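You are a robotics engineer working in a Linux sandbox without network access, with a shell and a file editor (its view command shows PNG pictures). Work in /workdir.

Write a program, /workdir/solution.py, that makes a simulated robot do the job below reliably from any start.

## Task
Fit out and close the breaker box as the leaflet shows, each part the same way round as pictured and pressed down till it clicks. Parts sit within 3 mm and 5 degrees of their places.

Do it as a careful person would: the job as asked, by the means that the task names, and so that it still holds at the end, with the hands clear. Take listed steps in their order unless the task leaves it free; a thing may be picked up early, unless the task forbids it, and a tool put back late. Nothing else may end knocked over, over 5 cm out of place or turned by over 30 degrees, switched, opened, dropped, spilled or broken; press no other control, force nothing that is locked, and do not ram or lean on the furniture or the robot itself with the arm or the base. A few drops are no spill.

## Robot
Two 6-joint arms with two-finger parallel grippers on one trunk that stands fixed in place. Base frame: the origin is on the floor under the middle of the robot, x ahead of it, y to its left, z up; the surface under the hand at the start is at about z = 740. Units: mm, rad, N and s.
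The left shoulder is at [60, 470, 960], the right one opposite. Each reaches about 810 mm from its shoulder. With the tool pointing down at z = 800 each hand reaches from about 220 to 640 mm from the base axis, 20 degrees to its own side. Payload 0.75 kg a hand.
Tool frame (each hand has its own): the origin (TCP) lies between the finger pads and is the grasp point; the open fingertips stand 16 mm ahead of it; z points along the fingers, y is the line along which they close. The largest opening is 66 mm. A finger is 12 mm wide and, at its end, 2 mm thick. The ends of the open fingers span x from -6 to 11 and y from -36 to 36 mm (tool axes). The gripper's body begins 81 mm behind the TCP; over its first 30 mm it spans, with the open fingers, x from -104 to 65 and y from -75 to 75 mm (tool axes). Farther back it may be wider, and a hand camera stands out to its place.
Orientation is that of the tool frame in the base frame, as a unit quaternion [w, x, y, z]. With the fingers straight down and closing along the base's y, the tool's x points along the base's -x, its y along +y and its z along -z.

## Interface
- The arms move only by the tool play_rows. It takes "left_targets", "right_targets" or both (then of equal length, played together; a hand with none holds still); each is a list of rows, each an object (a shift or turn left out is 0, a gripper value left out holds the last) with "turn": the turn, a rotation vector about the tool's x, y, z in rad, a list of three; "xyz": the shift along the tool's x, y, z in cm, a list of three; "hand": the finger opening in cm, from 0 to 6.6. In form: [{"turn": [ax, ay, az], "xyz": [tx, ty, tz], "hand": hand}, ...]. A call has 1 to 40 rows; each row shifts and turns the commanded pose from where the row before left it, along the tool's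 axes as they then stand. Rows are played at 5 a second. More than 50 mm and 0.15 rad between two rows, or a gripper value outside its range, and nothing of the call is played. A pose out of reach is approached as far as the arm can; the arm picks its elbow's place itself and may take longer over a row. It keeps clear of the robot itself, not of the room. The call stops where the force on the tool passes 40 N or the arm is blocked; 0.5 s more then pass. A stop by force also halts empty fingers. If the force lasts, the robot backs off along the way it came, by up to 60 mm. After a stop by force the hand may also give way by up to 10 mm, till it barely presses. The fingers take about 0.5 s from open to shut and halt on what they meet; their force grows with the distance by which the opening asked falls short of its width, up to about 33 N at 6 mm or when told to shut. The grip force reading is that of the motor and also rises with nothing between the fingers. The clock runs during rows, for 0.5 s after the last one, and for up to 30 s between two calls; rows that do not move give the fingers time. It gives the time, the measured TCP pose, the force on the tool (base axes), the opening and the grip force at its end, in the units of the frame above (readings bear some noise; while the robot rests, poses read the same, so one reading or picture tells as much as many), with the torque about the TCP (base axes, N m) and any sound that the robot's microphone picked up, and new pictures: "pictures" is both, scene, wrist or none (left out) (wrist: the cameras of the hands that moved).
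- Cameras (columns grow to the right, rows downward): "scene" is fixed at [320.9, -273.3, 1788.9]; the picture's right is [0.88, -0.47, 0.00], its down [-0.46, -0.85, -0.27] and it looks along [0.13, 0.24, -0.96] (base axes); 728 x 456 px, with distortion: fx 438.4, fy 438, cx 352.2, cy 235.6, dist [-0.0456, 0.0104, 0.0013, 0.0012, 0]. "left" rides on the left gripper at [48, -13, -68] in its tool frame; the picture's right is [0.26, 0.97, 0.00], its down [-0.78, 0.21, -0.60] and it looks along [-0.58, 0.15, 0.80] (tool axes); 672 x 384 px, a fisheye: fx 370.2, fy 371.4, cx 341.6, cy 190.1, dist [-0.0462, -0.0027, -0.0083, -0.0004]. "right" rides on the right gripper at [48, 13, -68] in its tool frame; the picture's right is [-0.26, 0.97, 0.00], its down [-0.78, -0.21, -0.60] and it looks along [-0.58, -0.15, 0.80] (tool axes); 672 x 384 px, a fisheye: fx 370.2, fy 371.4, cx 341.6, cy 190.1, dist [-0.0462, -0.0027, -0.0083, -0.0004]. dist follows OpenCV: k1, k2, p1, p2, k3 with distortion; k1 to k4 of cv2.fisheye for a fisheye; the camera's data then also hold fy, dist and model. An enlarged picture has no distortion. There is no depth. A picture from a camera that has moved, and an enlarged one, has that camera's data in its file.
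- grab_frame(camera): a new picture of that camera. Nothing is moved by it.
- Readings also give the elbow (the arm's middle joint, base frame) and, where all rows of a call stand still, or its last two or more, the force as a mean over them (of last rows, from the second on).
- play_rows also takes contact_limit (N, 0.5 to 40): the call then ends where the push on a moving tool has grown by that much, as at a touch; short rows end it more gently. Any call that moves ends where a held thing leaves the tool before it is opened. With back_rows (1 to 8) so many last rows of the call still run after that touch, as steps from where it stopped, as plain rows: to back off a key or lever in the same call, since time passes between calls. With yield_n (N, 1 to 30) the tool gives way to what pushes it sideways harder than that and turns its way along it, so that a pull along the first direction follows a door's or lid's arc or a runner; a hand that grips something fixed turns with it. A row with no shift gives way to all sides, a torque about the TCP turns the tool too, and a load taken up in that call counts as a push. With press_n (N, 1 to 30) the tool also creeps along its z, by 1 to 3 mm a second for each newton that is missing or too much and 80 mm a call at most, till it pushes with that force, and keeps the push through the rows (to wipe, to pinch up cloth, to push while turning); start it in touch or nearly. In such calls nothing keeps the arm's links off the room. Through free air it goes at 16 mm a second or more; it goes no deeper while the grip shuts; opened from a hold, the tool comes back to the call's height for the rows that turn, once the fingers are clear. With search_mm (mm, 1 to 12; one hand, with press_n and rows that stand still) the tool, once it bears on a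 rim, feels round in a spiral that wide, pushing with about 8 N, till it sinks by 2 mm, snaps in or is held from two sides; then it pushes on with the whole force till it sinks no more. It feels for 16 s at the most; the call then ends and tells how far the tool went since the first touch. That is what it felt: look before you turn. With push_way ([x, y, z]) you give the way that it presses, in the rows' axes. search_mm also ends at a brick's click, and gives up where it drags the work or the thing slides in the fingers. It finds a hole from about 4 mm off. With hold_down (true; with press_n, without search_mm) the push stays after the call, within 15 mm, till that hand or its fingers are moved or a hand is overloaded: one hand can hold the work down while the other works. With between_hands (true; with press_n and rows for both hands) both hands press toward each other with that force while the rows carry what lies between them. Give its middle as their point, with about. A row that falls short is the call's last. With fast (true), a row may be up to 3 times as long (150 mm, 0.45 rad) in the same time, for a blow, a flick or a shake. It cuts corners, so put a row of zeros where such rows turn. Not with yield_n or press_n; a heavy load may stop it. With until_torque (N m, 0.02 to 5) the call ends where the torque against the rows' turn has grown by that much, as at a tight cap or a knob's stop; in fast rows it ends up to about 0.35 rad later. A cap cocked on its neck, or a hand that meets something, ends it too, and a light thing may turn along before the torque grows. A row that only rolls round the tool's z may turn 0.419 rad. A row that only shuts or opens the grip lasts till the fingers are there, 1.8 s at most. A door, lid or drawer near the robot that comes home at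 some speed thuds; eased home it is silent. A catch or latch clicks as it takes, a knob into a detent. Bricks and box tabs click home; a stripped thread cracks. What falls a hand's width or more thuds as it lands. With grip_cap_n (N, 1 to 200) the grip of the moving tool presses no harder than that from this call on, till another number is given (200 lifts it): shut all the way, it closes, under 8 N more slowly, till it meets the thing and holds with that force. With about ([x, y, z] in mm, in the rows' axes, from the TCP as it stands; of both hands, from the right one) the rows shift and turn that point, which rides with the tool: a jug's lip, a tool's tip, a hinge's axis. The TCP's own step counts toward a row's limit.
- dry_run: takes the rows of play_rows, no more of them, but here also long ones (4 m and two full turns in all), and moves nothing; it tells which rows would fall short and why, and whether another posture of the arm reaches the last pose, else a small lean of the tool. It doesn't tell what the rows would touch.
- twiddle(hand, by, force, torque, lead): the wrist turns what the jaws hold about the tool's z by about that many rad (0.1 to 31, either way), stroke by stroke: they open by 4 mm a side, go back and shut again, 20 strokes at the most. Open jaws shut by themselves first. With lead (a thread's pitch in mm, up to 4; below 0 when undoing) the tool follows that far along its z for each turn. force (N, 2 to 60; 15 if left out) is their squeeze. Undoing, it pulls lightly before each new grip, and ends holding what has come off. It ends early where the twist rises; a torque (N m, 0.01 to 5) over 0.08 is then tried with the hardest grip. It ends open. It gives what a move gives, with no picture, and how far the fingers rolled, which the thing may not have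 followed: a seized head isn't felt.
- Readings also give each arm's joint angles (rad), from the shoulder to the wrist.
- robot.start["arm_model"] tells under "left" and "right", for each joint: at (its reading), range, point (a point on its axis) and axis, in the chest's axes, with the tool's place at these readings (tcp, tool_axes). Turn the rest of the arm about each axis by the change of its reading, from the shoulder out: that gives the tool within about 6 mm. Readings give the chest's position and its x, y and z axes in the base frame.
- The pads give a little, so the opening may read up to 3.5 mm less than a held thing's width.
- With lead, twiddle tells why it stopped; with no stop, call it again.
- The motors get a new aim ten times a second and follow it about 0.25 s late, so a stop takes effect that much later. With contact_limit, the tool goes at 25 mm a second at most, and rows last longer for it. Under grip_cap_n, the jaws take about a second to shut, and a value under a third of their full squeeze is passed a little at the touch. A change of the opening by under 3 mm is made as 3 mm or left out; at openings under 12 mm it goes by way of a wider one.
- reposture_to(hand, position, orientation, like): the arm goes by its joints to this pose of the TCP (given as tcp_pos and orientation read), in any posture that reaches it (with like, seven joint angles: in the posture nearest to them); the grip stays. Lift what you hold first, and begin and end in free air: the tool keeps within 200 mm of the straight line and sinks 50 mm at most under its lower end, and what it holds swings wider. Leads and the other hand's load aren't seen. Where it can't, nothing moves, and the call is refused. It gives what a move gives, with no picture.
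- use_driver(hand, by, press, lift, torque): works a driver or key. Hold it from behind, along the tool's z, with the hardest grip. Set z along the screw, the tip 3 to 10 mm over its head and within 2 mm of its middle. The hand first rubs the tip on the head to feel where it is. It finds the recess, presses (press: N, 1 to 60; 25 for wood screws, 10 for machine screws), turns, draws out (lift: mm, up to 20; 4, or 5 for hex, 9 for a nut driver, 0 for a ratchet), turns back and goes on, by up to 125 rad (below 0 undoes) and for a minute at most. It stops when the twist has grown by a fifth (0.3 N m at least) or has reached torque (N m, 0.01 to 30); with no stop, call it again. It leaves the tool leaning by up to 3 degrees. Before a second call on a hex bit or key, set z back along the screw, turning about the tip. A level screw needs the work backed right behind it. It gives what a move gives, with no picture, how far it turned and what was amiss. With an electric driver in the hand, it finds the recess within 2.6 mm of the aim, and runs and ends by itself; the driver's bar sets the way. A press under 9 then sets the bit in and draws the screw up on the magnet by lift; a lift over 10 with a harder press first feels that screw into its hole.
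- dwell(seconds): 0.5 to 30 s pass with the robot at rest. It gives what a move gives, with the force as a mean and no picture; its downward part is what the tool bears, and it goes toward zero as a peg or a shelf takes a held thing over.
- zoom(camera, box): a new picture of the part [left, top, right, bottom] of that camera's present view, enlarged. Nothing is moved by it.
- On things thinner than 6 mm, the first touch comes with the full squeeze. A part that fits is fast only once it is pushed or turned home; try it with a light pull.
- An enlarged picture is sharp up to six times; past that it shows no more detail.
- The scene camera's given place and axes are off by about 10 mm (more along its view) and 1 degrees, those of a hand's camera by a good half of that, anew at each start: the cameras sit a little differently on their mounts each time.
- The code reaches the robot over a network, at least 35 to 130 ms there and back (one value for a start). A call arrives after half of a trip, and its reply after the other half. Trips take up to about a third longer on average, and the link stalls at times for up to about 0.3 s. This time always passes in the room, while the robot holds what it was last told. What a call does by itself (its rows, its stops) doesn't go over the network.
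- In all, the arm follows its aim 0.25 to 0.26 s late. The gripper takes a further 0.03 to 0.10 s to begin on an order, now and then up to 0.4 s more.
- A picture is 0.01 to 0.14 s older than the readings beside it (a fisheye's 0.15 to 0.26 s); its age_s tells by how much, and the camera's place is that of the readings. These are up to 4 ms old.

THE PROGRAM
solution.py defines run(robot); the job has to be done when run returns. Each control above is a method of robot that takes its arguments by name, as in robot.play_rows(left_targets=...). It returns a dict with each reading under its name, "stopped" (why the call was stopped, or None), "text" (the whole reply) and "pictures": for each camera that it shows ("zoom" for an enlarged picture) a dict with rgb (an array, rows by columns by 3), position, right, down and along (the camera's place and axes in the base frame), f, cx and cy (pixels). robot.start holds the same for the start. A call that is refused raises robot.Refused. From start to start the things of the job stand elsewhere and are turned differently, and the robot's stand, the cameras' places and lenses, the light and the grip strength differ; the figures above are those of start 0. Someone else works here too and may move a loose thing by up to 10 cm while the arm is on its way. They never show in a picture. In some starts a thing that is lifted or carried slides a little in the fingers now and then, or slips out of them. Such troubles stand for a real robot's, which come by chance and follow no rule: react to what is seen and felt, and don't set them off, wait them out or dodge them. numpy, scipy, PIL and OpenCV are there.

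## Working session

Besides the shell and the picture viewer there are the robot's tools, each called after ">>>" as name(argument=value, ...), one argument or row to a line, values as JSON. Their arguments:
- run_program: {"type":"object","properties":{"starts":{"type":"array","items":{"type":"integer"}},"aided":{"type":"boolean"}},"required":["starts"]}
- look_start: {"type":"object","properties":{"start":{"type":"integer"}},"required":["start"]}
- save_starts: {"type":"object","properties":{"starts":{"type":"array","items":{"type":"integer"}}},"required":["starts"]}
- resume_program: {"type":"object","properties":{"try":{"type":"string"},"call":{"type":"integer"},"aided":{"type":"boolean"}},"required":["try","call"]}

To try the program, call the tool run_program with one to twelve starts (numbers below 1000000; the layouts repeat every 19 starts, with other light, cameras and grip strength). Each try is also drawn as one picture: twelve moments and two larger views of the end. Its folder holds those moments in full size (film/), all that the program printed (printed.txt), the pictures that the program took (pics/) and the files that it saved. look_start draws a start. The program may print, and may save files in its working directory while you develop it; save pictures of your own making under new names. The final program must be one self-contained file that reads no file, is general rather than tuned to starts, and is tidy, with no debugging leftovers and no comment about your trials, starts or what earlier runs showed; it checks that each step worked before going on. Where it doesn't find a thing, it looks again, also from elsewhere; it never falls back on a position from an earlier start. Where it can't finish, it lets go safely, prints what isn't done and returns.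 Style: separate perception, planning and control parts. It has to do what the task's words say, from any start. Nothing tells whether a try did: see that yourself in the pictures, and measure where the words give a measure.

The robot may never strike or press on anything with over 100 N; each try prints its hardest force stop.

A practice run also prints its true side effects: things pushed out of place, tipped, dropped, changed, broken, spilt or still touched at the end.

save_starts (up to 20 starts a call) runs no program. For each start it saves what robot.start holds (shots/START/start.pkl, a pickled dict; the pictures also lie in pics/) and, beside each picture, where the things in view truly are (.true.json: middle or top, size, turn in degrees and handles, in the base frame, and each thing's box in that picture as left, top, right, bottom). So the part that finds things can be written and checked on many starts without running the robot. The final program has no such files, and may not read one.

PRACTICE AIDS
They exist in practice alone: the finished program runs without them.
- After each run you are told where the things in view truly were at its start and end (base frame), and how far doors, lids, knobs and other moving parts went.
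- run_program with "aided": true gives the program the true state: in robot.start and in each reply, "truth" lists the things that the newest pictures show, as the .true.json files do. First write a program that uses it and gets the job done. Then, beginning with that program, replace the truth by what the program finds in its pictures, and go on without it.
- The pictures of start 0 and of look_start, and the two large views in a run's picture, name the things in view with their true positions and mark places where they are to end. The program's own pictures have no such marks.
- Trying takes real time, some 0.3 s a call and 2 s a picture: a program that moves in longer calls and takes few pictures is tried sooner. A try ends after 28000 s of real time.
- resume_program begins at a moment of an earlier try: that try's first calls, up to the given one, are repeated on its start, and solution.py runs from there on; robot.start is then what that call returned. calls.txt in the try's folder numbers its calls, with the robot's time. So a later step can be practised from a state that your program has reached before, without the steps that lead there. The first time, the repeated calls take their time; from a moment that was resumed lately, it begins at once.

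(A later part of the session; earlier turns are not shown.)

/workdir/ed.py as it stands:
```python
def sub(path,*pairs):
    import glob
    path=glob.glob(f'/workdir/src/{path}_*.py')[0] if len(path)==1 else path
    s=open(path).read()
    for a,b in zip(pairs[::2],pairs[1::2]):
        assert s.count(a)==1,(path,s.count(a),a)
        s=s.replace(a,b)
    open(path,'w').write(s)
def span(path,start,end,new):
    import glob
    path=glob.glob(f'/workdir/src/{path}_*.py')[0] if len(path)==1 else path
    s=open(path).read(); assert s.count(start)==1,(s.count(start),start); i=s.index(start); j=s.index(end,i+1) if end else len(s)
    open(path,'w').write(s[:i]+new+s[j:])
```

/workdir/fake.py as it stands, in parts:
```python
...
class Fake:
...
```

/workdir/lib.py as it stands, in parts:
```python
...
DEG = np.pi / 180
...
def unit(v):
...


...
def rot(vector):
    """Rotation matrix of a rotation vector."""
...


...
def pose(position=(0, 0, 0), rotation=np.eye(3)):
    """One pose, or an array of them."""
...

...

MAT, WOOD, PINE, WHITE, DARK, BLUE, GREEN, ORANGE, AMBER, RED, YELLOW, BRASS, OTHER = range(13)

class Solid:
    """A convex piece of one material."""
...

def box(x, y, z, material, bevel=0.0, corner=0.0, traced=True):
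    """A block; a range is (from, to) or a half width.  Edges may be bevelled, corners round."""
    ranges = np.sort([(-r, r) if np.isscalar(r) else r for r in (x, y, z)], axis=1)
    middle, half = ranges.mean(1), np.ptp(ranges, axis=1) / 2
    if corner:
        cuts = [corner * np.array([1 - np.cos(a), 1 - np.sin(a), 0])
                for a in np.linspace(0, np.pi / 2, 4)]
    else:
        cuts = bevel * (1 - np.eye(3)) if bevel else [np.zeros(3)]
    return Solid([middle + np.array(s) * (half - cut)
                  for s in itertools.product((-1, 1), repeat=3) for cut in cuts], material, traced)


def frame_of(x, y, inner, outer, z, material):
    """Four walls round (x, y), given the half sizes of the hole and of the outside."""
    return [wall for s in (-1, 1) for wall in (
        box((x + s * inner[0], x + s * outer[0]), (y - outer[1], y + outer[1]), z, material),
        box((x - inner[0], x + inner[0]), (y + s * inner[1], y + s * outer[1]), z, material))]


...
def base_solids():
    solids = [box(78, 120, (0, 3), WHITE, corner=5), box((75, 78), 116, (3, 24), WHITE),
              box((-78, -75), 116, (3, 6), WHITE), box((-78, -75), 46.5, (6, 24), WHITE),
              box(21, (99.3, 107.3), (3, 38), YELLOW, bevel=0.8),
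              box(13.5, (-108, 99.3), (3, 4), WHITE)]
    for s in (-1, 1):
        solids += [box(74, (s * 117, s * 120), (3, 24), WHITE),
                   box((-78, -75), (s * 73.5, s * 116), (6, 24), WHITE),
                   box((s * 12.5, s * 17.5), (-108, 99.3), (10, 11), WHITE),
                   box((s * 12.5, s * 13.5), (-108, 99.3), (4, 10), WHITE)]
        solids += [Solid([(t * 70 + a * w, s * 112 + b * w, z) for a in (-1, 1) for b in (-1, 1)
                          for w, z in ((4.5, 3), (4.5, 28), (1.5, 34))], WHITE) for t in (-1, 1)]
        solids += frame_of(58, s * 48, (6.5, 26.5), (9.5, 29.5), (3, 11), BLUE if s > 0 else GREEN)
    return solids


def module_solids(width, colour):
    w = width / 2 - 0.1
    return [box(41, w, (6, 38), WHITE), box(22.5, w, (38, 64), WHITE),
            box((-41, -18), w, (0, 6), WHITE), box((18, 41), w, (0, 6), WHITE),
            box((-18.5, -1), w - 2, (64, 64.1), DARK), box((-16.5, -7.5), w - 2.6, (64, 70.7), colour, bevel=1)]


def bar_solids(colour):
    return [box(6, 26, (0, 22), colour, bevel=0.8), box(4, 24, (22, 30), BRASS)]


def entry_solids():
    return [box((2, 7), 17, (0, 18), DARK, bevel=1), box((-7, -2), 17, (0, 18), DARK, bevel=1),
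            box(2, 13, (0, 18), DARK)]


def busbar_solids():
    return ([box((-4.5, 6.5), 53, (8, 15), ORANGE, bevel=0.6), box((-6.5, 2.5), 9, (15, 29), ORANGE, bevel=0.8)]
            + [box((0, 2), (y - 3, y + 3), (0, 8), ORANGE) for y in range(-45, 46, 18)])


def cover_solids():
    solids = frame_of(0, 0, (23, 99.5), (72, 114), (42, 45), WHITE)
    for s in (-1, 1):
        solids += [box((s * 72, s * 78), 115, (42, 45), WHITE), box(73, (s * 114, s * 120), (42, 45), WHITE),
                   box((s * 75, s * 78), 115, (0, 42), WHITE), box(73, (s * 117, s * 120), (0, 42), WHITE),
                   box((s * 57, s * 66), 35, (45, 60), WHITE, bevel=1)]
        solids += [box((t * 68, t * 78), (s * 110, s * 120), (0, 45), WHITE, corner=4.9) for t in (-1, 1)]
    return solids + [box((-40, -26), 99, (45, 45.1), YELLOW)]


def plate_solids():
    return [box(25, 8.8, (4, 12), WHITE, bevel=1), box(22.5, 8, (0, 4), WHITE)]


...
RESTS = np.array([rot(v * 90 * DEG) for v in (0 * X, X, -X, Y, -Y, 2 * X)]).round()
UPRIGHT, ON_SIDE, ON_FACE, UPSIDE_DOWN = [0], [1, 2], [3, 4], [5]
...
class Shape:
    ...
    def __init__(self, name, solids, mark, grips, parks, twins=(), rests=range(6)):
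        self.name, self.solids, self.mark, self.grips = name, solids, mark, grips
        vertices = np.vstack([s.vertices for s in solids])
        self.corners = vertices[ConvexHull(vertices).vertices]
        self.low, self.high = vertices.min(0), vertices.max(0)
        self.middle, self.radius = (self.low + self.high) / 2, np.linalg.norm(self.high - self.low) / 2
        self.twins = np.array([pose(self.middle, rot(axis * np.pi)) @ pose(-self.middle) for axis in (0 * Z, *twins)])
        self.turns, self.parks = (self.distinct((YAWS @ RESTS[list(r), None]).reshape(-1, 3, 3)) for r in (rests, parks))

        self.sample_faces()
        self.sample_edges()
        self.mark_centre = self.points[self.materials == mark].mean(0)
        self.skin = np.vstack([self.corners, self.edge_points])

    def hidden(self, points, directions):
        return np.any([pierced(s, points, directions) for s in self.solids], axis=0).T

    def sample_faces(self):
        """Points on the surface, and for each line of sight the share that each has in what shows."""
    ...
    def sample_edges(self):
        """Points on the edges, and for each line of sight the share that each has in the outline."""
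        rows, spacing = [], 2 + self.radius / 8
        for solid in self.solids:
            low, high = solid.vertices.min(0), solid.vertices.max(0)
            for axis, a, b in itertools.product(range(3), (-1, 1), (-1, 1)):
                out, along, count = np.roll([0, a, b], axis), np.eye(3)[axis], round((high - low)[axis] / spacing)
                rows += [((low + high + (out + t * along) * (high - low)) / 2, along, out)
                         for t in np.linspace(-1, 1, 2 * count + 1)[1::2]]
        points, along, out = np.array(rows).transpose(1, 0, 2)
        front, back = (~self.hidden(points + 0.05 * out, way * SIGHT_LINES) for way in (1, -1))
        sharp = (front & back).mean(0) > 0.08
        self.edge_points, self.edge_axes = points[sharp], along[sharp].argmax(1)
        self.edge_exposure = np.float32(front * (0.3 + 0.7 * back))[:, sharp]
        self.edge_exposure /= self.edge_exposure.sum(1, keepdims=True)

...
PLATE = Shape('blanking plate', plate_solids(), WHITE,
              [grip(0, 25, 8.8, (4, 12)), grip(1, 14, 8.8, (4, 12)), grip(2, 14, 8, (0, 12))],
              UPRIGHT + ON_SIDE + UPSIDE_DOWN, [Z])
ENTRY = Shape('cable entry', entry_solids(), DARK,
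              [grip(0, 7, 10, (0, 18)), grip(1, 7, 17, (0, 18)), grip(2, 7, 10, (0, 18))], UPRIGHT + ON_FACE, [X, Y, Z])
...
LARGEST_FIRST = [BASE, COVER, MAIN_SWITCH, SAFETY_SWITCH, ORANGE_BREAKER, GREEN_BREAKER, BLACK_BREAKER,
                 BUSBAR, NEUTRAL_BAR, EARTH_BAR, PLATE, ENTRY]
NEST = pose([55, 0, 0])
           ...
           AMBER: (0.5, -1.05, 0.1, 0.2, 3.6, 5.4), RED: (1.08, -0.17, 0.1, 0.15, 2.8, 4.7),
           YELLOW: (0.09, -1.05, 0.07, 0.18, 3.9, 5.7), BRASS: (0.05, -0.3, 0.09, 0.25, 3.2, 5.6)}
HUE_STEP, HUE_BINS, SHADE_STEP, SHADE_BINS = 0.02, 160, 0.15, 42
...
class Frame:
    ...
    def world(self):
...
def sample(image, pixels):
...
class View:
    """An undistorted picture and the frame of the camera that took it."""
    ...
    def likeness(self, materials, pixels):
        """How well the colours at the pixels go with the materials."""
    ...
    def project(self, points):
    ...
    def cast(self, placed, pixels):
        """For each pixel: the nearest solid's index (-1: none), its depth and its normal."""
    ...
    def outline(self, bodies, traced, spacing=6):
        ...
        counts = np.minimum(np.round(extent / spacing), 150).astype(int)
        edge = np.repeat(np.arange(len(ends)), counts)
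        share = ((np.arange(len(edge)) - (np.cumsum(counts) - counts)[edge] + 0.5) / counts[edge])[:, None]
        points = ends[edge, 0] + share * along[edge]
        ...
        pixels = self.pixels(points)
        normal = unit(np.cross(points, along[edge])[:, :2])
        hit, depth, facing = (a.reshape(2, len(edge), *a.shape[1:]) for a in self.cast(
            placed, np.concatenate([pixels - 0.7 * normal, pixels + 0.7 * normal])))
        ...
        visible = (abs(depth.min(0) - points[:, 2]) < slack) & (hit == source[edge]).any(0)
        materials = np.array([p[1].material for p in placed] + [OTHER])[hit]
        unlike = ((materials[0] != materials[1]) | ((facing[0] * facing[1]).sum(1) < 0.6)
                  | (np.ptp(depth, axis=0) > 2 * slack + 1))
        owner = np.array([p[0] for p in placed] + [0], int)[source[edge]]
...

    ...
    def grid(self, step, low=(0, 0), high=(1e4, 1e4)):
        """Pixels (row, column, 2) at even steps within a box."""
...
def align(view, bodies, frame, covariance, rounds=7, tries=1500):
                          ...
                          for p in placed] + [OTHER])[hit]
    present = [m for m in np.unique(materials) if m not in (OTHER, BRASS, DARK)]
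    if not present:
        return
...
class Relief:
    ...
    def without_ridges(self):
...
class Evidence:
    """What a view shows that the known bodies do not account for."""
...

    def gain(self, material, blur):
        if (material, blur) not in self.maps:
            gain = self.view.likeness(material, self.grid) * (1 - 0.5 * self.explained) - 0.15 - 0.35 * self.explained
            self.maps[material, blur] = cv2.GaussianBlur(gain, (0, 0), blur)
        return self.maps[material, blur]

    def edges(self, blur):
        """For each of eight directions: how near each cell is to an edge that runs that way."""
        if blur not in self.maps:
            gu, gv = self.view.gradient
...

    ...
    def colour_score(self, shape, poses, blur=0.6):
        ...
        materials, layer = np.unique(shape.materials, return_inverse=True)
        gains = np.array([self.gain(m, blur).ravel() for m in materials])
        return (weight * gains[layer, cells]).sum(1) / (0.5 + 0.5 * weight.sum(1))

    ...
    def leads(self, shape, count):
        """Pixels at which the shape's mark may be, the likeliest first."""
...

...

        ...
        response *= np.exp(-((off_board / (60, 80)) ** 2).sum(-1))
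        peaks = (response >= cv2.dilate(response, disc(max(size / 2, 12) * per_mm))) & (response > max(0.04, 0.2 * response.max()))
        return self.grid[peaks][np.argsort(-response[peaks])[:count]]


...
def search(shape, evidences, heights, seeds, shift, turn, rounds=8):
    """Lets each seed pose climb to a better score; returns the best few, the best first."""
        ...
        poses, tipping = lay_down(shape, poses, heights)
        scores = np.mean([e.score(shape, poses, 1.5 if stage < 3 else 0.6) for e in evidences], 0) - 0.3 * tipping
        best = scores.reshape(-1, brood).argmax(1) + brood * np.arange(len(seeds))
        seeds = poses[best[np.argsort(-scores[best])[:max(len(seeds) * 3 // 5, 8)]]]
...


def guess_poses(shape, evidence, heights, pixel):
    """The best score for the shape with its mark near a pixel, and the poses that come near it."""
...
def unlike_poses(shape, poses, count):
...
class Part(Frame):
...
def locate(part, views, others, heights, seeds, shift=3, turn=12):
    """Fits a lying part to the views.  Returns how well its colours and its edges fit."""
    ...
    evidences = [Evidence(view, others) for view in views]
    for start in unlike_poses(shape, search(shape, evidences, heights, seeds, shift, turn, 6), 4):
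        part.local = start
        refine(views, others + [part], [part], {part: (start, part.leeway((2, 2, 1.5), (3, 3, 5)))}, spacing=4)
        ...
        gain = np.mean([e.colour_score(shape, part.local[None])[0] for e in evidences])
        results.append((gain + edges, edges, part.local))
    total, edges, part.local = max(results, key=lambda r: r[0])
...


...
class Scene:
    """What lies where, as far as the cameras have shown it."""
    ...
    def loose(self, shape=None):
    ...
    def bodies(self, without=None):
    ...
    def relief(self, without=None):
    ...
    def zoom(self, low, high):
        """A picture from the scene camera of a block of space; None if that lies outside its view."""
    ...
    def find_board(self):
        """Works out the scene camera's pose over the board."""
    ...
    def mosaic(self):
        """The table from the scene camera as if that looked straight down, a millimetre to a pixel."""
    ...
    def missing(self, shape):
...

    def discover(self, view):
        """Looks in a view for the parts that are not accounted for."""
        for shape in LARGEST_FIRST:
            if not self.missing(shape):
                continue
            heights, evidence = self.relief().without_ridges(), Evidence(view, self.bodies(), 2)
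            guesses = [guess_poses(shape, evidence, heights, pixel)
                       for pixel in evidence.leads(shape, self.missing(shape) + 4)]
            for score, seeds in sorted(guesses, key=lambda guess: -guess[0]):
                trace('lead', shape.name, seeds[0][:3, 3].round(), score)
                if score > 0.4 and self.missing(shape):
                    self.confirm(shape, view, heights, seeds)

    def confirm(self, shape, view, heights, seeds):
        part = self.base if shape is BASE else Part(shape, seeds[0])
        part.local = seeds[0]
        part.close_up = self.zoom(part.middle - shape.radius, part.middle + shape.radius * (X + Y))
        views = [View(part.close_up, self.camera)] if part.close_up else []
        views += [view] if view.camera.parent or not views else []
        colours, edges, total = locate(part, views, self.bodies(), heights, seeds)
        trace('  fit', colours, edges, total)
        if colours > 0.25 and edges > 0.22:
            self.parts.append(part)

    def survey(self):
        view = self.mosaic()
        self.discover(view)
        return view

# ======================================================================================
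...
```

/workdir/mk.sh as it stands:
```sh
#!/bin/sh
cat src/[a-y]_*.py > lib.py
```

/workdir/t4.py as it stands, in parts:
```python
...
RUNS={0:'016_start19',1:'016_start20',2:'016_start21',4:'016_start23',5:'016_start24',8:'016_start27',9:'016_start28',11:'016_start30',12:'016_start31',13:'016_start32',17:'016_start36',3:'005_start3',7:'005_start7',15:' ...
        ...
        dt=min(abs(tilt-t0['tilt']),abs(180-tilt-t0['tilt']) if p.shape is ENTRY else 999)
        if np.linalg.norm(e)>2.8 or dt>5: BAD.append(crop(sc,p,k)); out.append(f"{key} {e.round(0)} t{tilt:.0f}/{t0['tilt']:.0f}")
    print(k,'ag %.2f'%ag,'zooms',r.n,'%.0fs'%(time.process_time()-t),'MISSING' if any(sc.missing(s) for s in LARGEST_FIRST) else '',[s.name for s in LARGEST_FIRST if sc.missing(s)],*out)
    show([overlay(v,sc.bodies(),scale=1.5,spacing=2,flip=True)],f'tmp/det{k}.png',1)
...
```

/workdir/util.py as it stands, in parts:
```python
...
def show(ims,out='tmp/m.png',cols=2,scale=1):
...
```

View /workdir/tmp/m.png

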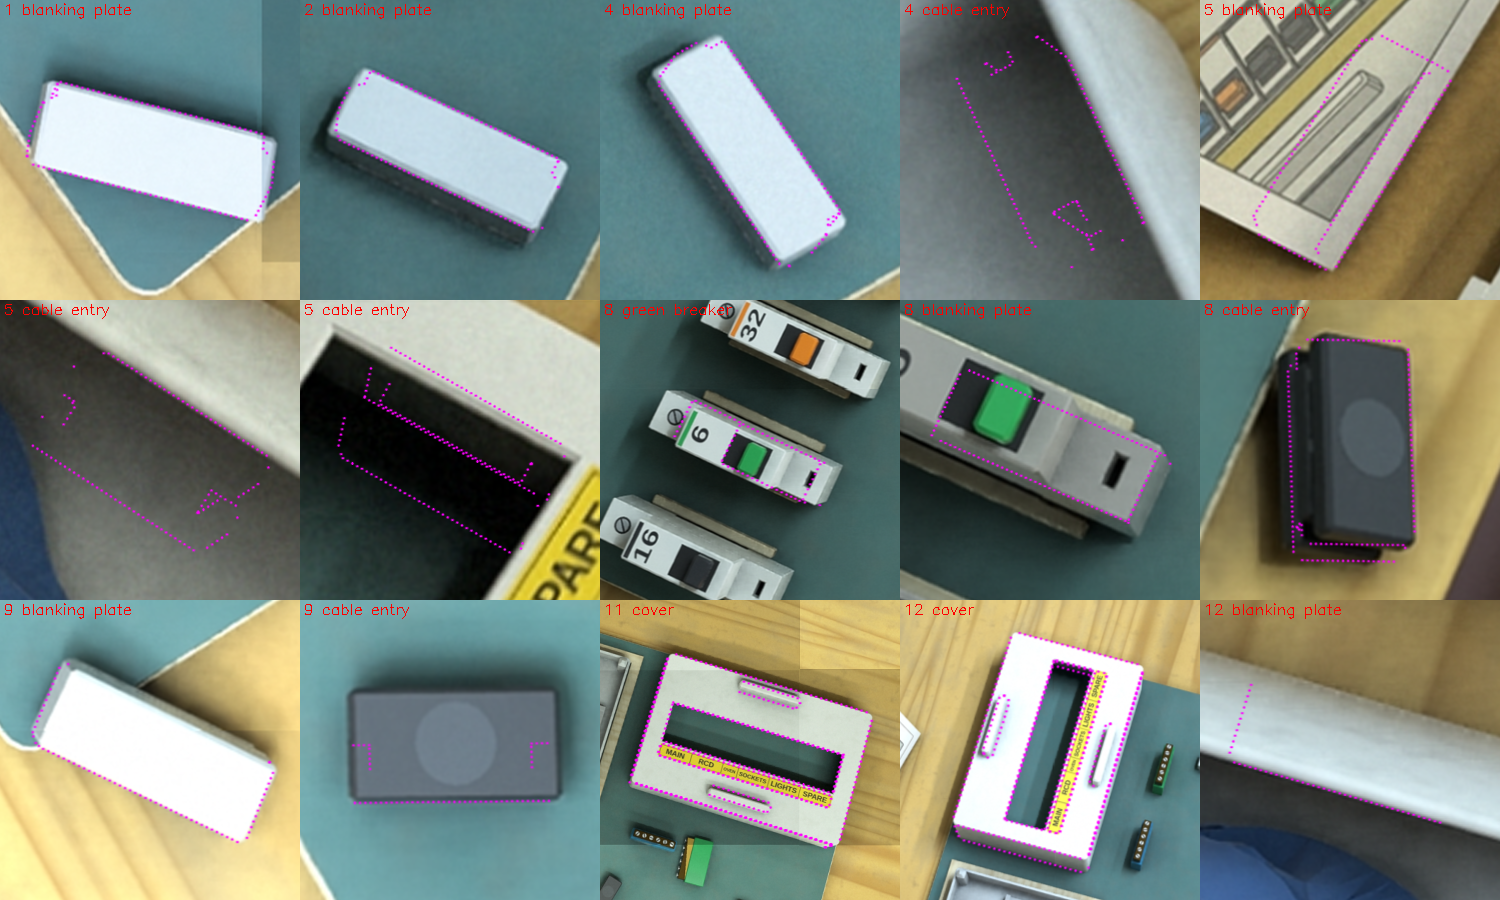

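```bash
cd /workdir && python3 - <<'E'
from ed import *
import re
span('b','def box(','def frame_of','''def extents(x, y, z):
    """Lowest and highest corner of a block; a range is (from, to) or a half width."""
    return np.sort(np.array([(-r, r) if np.isscalar(r) else r for r in (x, y, z)], float), axis=1).T


def box(x, y, z, material, corner=0.0, traced=True):
    """A block, whose upright edges may be rounded."""
    low, high = extents(x, y, z)
    cuts = [corner * np.array([1 - np.cos(a), 1 - np.sin(a), 0]) for a in np.linspace(0, np.pi / 2, 4 if corner else 1)]
    return Solid([(low + high) / 2 + np.array(s) * ((high - low) / 2 - cut)
                  for s in itertools.product((-1, 1), repeat=3) for cut in cuts], material, traced)


''')
sub('b',"box(21, (99.3, 107.3), (3, 38), YELLOW, bevel=0.8)","box(20.8, (99.5, 107.1), (3, 37.8), YELLOW)",
"box((-16.5, -7.5), w - 2.6, (64, 70.7), colour, bevel=1)","box((-16.3, -7.7), w - 2.8, (64, 70.5), colour)",
"box(6, 26, (0, 22), colour, bevel=0.8), box(4, 24, (22, 30), BRASS)","box(5.85, 25.85, (0, 21.8), colour), box(4, 24, (21.8, 30), BRASS)",
'''    return [box((2, 7), 17, (0, 18), DARK, bevel=1), box((-7, -2), 17, (0, 18), DARK, bevel=1),
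            box(2, 13, (0, 18), DARK)]''','''    boss = [(x, 6.6 * np.cos(a), 9 + 6.6 * np.sin(a)) for x in (-6.9, 6.9) for a in np.arange(12) * 30 * DEG]
    return ([box((s * 2.2, s * 6.8), 16.8, (0.2, 17.8), DARK) for s in (-1, 1)]
            + [box(2.2, 13, (0.2, 17.8), DARK), Solid(boss, GREY)])''',
"box((-4.5, 6.5), 53, (8, 15), ORANGE, bevel=0.6), box((-6.5, 2.5), 9, (15, 29), ORANGE, bevel=0.8)","box((-4.4, 6.4), 52.9, (8, 14.9), ORANGE), box((-6.35, 2.35), 8.85, (14.9, 28.8), ORANGE)",
"box((s * 57, s * 66), 35, (45, 60), WHITE, bevel=1)","box((s * 57.2, s * 65.8), 34.8, (45, 59.8), WHITE)",
"box(25, 8.8, (4, 12), WHITE, bevel=1)","box(24.8, 8.6, (4, 11.8), WHITE)",
"BRASS, OTHER = range(13)","BRASS, GREY, SHADE, OTHER = range(15)",
"        for solid in self.solids:\n            low, high","        for solid in (s for s in self.solids if s.material != GREY):\n            low, high")
sub('d',"3.2, 5.6)}","3.2, 5.6),\n           GREY: (-0.05, 0.02, 0.07, 0.06, 2.2, 4.85), SHADE: (-0.05, -0.15, 0.2, 0.2, 2.0, 4.15)}")
span('d','        hit, depth, facing = (a.reshape(2,','        materials = np.array([p[1].material for p in placed] + [OTHER])[hit]\n        unlike','''        hit, depth, facing = (a.reshape(3, len(edge), *a.shape[1:]) for a in self.cast(
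            placed, np.concatenate([pixels - 0.7 * normal, pixels + 0.7 * normal, pixels])))
        visible = (depth[2] > points[:, 2] - 0.3) & (hit[:2] == source[edge]).any(0)
        hit, depth = hit[:2], depth[:2]
''')
sub('d',"> 2 * slack + 1))","> 2 + 8 * points[:, 2] / self.f))","(OTHER, BRASS, DARK)","(OTHER, BRASS, DARK, GREY)")
span('e','    def gain(','    def edges','''    def gain(self, material, blur):
        """For each cell, the worth of covering it with a lit face and with one that may be in shade."""
        if (material, blur) not in self.maps:
            lit = self.view.likeness(material, self.grid) * (1 - 0.5 * self.explained) - 0.15 - 0.35 * self.explained
            shaded = np.maximum(lit, 0.8 * self.view.likeness(SHADE, self.grid) - 0.6)
            self.maps[material, blur] = [cv2.GaussianBlur(g, (0, 0), blur).ravel() for g in (lit, shaded)]
        return self.maps[material, blur]

''')
sub('e','''        gains = np.array([self.gain(m, blur).ravel() for m in materials])
        return (weight * gains[layer, cells]).sum(1)''','''        gains = np.concatenate([self.gain(m, blur) for m in materials])
        layer = 2 * layer + (poses[:, 2, :3] @ shape.normals.T < 0.5)
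        return (weight * gains[layer, cells]).sum(1)''',"results.append((gain + edges,","results.append((gain + 2 * edges,")
span('f','    def discover(','    def survey','''    def discover(self, view):
        """Looks in a view for the parts that are not accounted for."""
        for shape in filter(self.missing, LARGEST_FIRST):
            heights, evidence = self.relief().without_ridges(), Evidence(view, self.bodies(), 2)
            guesses = [guess_poses(shape, evidence, heights, pixel)
                       for pixel in evidence.leads(shape, self.missing(shape) + 4)]
            finds = []
            for score, seeds in sorted(guesses, key=lambda guess: -guess[0]):
                trace('lead', shape.name, seeds[0][:3, 3].round(), score)
                if score < 0.4 or sum(fit > 0.45 for fit, _ in finds) >= self.missing(shape):
                    break
                fit, part = self.examine(shape, view, heights, seeds)
                rivals = [find for find in finds if np.linalg.norm(find[1].middle - part.middle) < 0.6 * shape.radius]
                if fit > max([0.25] + [rival[0] for rival in rivals]):
                    finds = [find for find in finds if find not in rivals] + [(fit, part)]
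            self.parts += [part for _, part in sorted(finds, key=lambda find: -find[0])[:self.missing(shape)]]

    def examine(self, shape, view, heights, seeds):
        """Takes a close-up where the seeds lie; returns how well the shape fits there, and the part."""
        part = Part(shape, seeds[0])
        part.close_up = self.zoom(part.middle - shape.radius, part.middle + shape.radius * (X + Y))
        views = [View(part.close_up, self.camera)] if part.close_up else []
        views += [view] if view.camera.parent or not views else []
        colours, edges, total = locate(part, views, self.bodies(), heights, seeds)
        trace('  fit', colours, edges, total)
        part.fit = edges
        return edges * (colours > 0.25), part

''')
sub('e','''    for start in unlike_poses(shape, search(shape, evidences, heights, seeds, shift, turn, 6), 4):
''','''    if shape.radius < 40:
        rolled = [pose(shape.middle, rot(a * 90 * DEG * np.eye(3)[np.argmax(shape.high - shape.low)])) for a in (1, 2, 3)]
        seeds = np.concatenate([seeds[:5], seeds[0] @ rolled @ pose(-shape.middle)])
    for start in unlike_poses(shape, search(shape, evidences, heights, seeds, shift, turn, 6), 5):
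''')
sub('t4.py',"'%.0fs'%(time.process_time()-t),","'%.0fs'%(time.process_time()-t),'minfit %.2f'%min(p.fit for p in sc.loose()),","t{tilt:.0f}/{t0['tilt']:.0f}","t{tilt:.0f}/{t0['tilt']:.0f} f{p.fit:.2f}")
E
./mk.sh; python3 t4.py
```

```text
0 ag 0.45 zooms 38 24s minfit 0.34  [] cover [-1.  1.  3.] t0/0 f0.57 green [4. 0. 6.] t95/0 f0.45
1 ag 0.34 zooms 41 27s minfit 0.31  [] blanking [ -1. 247.  20.] t88/0 f0.36 cable [ 7.  2. 12.] t91/96 f0.31
2 ag 0.40 zooms 33 23s minfit 0.34  []
4 ag 0.43 zooms 46 29s minfit 0.36  [] cover [-1.  1.  3.] t2/3 f0.51
5 ag 0.40 zooms 43 27s minfit 0.29  [] blanking [-0.  1.  2.] t6/14 f0.46
8 ag 0.40 zooms 41 25s minfit 0.32  [] cable [-0. -1. -2.] t85/120 f0.32
9 ag 0.30 zooms 42 26s minfit 0.29 MISSING ['main switch'] blanking [-51. 231.  11.] t85/0 f0.45 cable [ -1. -10.  10.] t90/90 f0.29
11 ag 0.32 zooms 32 22s minfit 0.35  []
12 ag 0.40 zooms 40 24s minfit 0.32  [] busbar [1. 1. 4.] t4/0 f0.38 cable [-0.  1. 11.] t90/90 f0.32
13 ag 0.44 zooms 40 26s minfit 0.29  []
17 ag 0.39 zooms 39 25s minfit 0.33  [] blanking [-0.  5.  7.] t73/42 f0.52 cable [-0.  0.  8.] t89/0 f0.42 cable [-2. -2. -4.] t89/94 f0.34
3 ag 0.40 zooms 38 26s minfit 0.33  [] cable [-1. -1.  8.] t94/0 f0.42
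7 ag 0.34 zooms 48 34s minfit 0.37 MISSING ['black breaker'] main [ 1. -2. -2.] t0/0 f0.40
15 ag 0.34 zooms 33 25s minfit 0.36  [] cable [-1.  1.  1.] t93/80 f0.36
14 ag 0.40 zooms 39 27s minfit 0.30  [] cover [-1.  1.  3.] t0/0 f0.56
```

View /workdir/tmp/m.png

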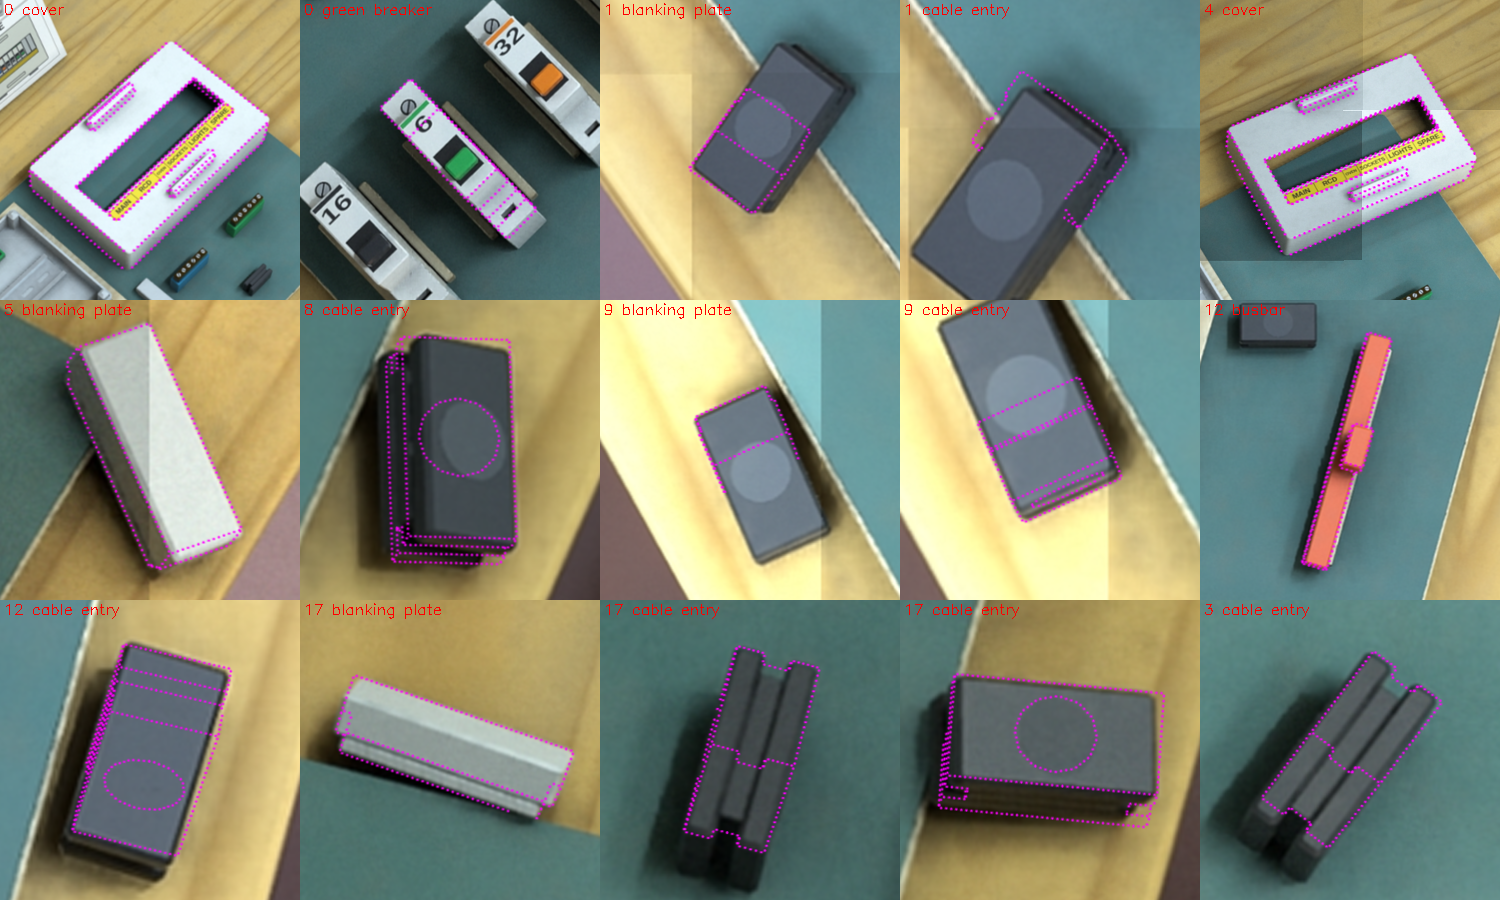

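```bash
cd /workdir && cat > tmp/t6.py <<'E'
import sys; sys.path.insert(0,'/workdir')
from t4 import *
ims=[]
for k in RUNS:
    r=Fake(RUNS[k]); sc=Scene(r); sc.find_board()
    for t in r.truth:
        if t['name']!='cable entry': continue
        c=t['centre']-r.b; v=View(sc.zoom(c-30,c+30),sc.camera); xs=np.arange(25,-25,-1/3); P=xs[:,None,None]*X+xs[:,None]*Y+c; im=sample(v.rgb,v.project(P)); im=np.uint8(255*np.clip(im/150,0,1)**0.7)
        d=unit(sc.camera.world[:3,3]-c); cv2.putText(im,f"{k} t{t['tilt']:.0f} {d[0]:.1f},{d[1]:.1f}",(2,12),0,0.4,(255,0,0)); ims.append(im)
show(ims,cols=10)
E
python3 tmp/t6.py; ls pics runs/002_start6/pics runs/003_start6/pics | head -70 | tr '\n' ' '
```

```text
pics:  runs/002_start6/pics: 000_left.json 000_left.png 000_right.json 000_right.png 000_scene.json 000_scene.png 001_zoom.json 001_zoom.png 002_zoom.json 002_zoom.png 003_zoom.json 003_zoom.png 004_zoom.json 004_zoom.png 005_zoom.json 005_zoom.png 006_zoom.json 006_zoom.png 007_zoom.json 007_zoom.png 008_zoom.json 008_zoom.png 009_zoom.json 009_zoom.png 010_zoom.json 010_zoom.png  runs/003_start6/pics: 000_left.json 000_left.png 000_right.json 000_right.png 000_scene.json 000_scene.png 002_left.json 002_left.png 002_scene.json 002_scene.png 003_zoom.json 003_zoom.png 004_zoom.json 004_zoom.png 005_zoom.json 005_zoom.png 006_zoom.json 006_zoom.png 008_left.json 008_left.png 009_left.json 009_left.png 010_left.json 010_left.png 012_left.json 012_left.png 013_left.json 013_left.png 014_left.json 014_left.png 015_left.json 015_left.png 017_left.json 017_left.png 018_left.json 018_left.png 019_left.json 019_left.png 021_left.json 
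```

View /workdir/tmp/m.png

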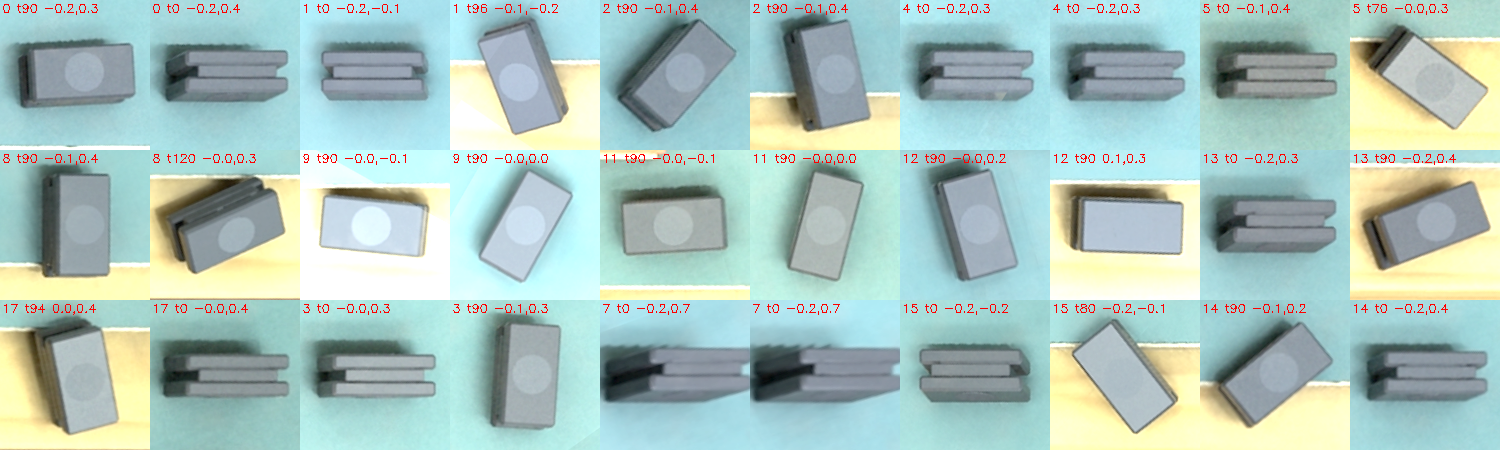

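```bash
cd /workdir && awk '/=====/{k=$2} ((k==9&&/main/)||(k==7&&/black/)){printf "\n%s %s", k,$0; f=1; next} f&&/fit/{printf "%s",$0} {f=0}' tmp/t4.log | cut -c1-90; echo; python3 - <<'E'
from ed import *
sub('b',"EARTH_BAR, PLATE, ENTRY]","EARTH_BAR, ENTRY, PLATE]","        self.sample_faces()\n","        self.ups = RESTS[UPRIGHT + parks, 2] @ self.twins[:, :3, :3]\n        self.sample_faces()\n",
"    def hidden(self","""    def oddness(self, poses):
        \"\"\"How far each pose is from the rests in which such a part mostly lies (0 to 1).\"\"\"
        return 1 - (poses[:, 2, :3] @ self.ups.reshape(-1, 3).T).max(1).clip(0, 1)

    def hidden(self""")
sub('e',"for e in evidences], 0) - 0.3 * tipping","for e in evidences], 0)\n        scores -= 0.3 * tipping + 0.4 * shape.oddness(poses)","gain + 2 * edges,","gain + 2 * edges - 0.4 * shape.oddness(part.local[None])[0],","max(0.04, 0.2 * response.max())","max(0.015, 0.15 * response.max())")
E
./mk.sh; python3 t4.py
```

```text
0 ag 0.45 zooms 37 25s minfit 0.34  []
1 ag 0.34 zooms 48 32s minfit 0.35  [] blanking [374. 190.  -8.] t2/0 f0.40
2 ag 0.40 zooms 33 23s minfit 0.33  []
4 ag 0.43 zooms 47 30s minfit 0.36  []
5 ag 0.40 zooms 43 30s minfit 0.30  []
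8 ag 0.40 zooms 44 29s minfit 0.28  [] cable [-0. -2. -3.] t91/120 f0.28
9 ag 0.30 zooms 44 29s minfit 0.32 MISSING ['main switch'] blanking [-1. -1.  1.] t10/0 f0.53 blanking [-1. -0. -0.] t10/15 f0.44
11 ag 0.32 zooms 34 23s minfit 0.35  []
12 ag 0.40 zooms 40 26s minfit 0.29  []
13 ag 0.44 zooms 40 27s minfit 0.31  []
17 ag 0.39 zooms 40 26s minfit 0.32  [] blanking [-0.  5.  6.] t78/42 f0.41
3 ag 0.40 zooms 41 29s minfit 0.27  [] neutral [-0.  1.  3.] t106/115 f0.27
7 ag 0.34 zooms 52 39s minfit 0.37 MISSING ['black breaker'] main [ 1. -2. -2.] t0/0 f0.40
15 ag 0.34 zooms 40 32s minfit 0.40  []
14 ag 0.40 zooms 39 30s minfit 0.30  [] cover [-1.  1.  3.] t0/0 f0.56 black [-0.  0.  3.] t3/0 f0.40
```

View /workdir/tmp/m.png

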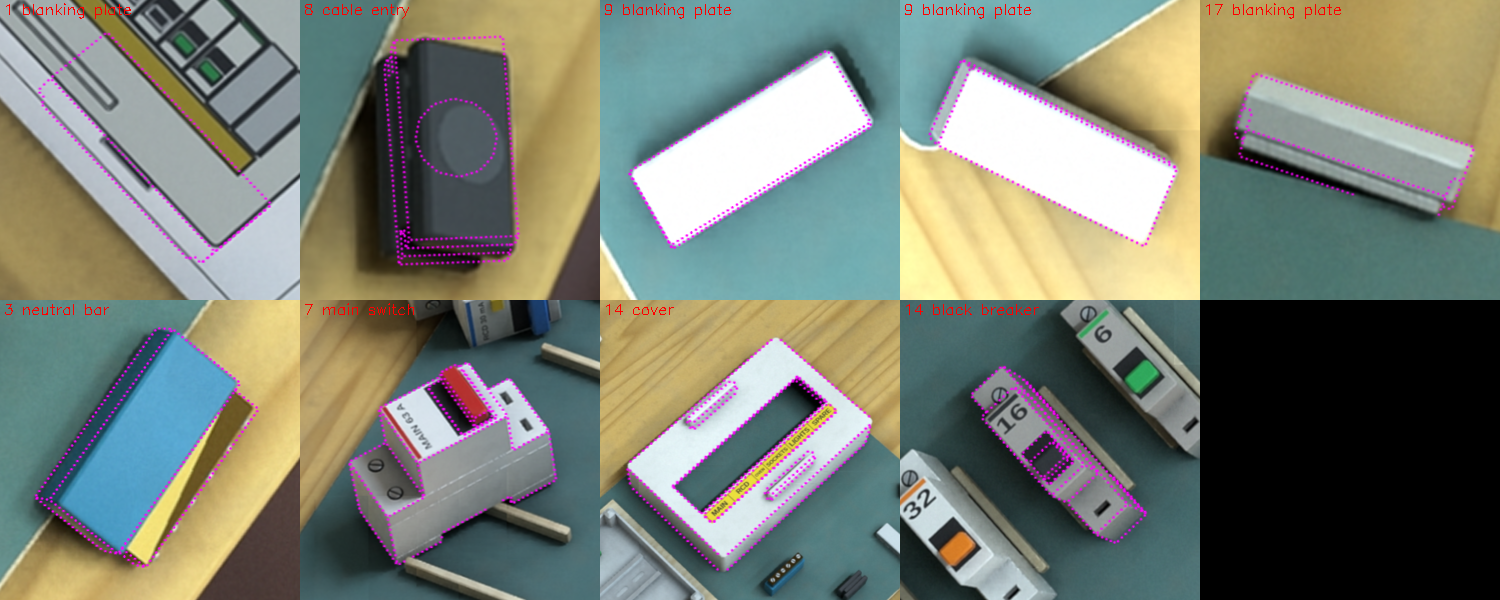

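```bash
cd /workdir && awk '/=====/{k=$2} ((k==9&&/main/)||(k==7&&/black/)||(k==1&&/plate/)){printf "\n%s %s", k,$0; f=1; next} f&&/fit/{printf "%s",$0} {f=0}' tmp/t4.log | cut -c1-90; echo; cat > tmp/t6.py <<'E'
import sys; sys.path.insert(0,'/workdir')
from t4 import *
r=Fake(RUNS[9]); sc=Scene(r); sc.find_board(); v=sc.mosaic(); e=Evidence(v,sc.bodies(),2)
print(v.likeness(RED,e.grid[208:215,456:465])); print(e.explained[208:215,456:465]); print(v.rgb[418:426:2,920], v.camera.tint)
r=Fake(RUNS[7]); sc=Scene(r); sc.find_board(); v2=sc.mosaic()
show([v.rgb[300:480,800:1040][::-1,::-1],v2.rgb[70:250,700:1040][::-1,::-1]],scale=2); print(sc.camera.world[:3,3])
E
python3 tmp/t6.py
```

```text
1 lead blanking plate [-139. -386.    0.] 1.40  fit 0.98 0.51 1.87
1 lead blanking plate [-173. -311.   -8.] 1.39  fit 0.97 0.31 1.46
1 lead blanking plate [ 231. -195.    4.] 1.23  fit 0.86 0.40 1.59
1 lead blanking plate [ 231. -221.    4.] 1.22  fit 0.94 0.38 1.57
1 lead blanking plate [216. 148.  -8.] 1.13  fit 0.90 0.29 1.39
1 lead blanking plate [-118.  477.   -8.] 1.04  fit 0.99 0.12 1.16
9 lead main switch [113. 346.  20.] 1.32  fit 0.23 0.56 1.87
7 lead black breaker [-64. 379.   1.] 0.95  fit 0.63 0.47 1.39
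7 lead black breaker [168. 474.  -8.] 0.73  fit 0.80 0.06 0.83
7 lead black breaker [-97. 445.  -7.] 0.61  fit 0.70 0.08 0.71
7 lead black breaker [-121. -193.    3.] 0.53  fit 0.29 0.14 0.43
7 lead black breaker [-61. 199.   9.] 0.51  fit 0.50 0.10 0.46
7 lead black breaker [-102.  290.   39.] 0.38

[[0.01 0.01 0.01 0.01 0.01 0.01 0.01 0.01 0.01]
 [0.01 0.01 0.01 0.01 0.01 0.01 0.01 0.01 0.01]
 [0.05 0.07 0.16 0.38 0.58 0.54 0.08 0.02 0.02]
 [0.07 0.4  1.   0.99 0.96 0.98 0.15 0.02 0.02]
 [0.02 0.05 0.53 1.   1.   0.92 0.08 0.02 0.02]
 [0.02 0.02 0.03 0.04 0.04 0.03 0.02 0.02 0.02]
 [0.02 0.02 0.02 0.02 0.02 0.02 0.02 0.02 0.02]]
[[0.01 0.01 0.01 0.01 0.01 0.01 0.01 0.01 0.01]
 [0.01 0.01 0.01 0.01 0.01 0.02 0.01 0.02 0.02]
 [0.04 0.03 0.   0.   0.   0.   0.03 0.58 0.7 ]
 [0.04 0.   0.   0.   0.   0.   0.01 0.98 1.  ]
 [0.77 0.06 0.   0.   0.   0.   0.02 1.   1.  ]
 [0.97 0.92 0.4  0.1  0.1  0.24 0.83 1.   1.  ]
 [0.97 0.97 0.97 0.97 0.98 0.98 1.   1.   1.  ]]
[[209 222 225]
 [134  45  42]
 [161  40  36]
 [157  45  38]] [-0.04  0.04  0.31]
[-475.52 1087.21 1344.07]
```

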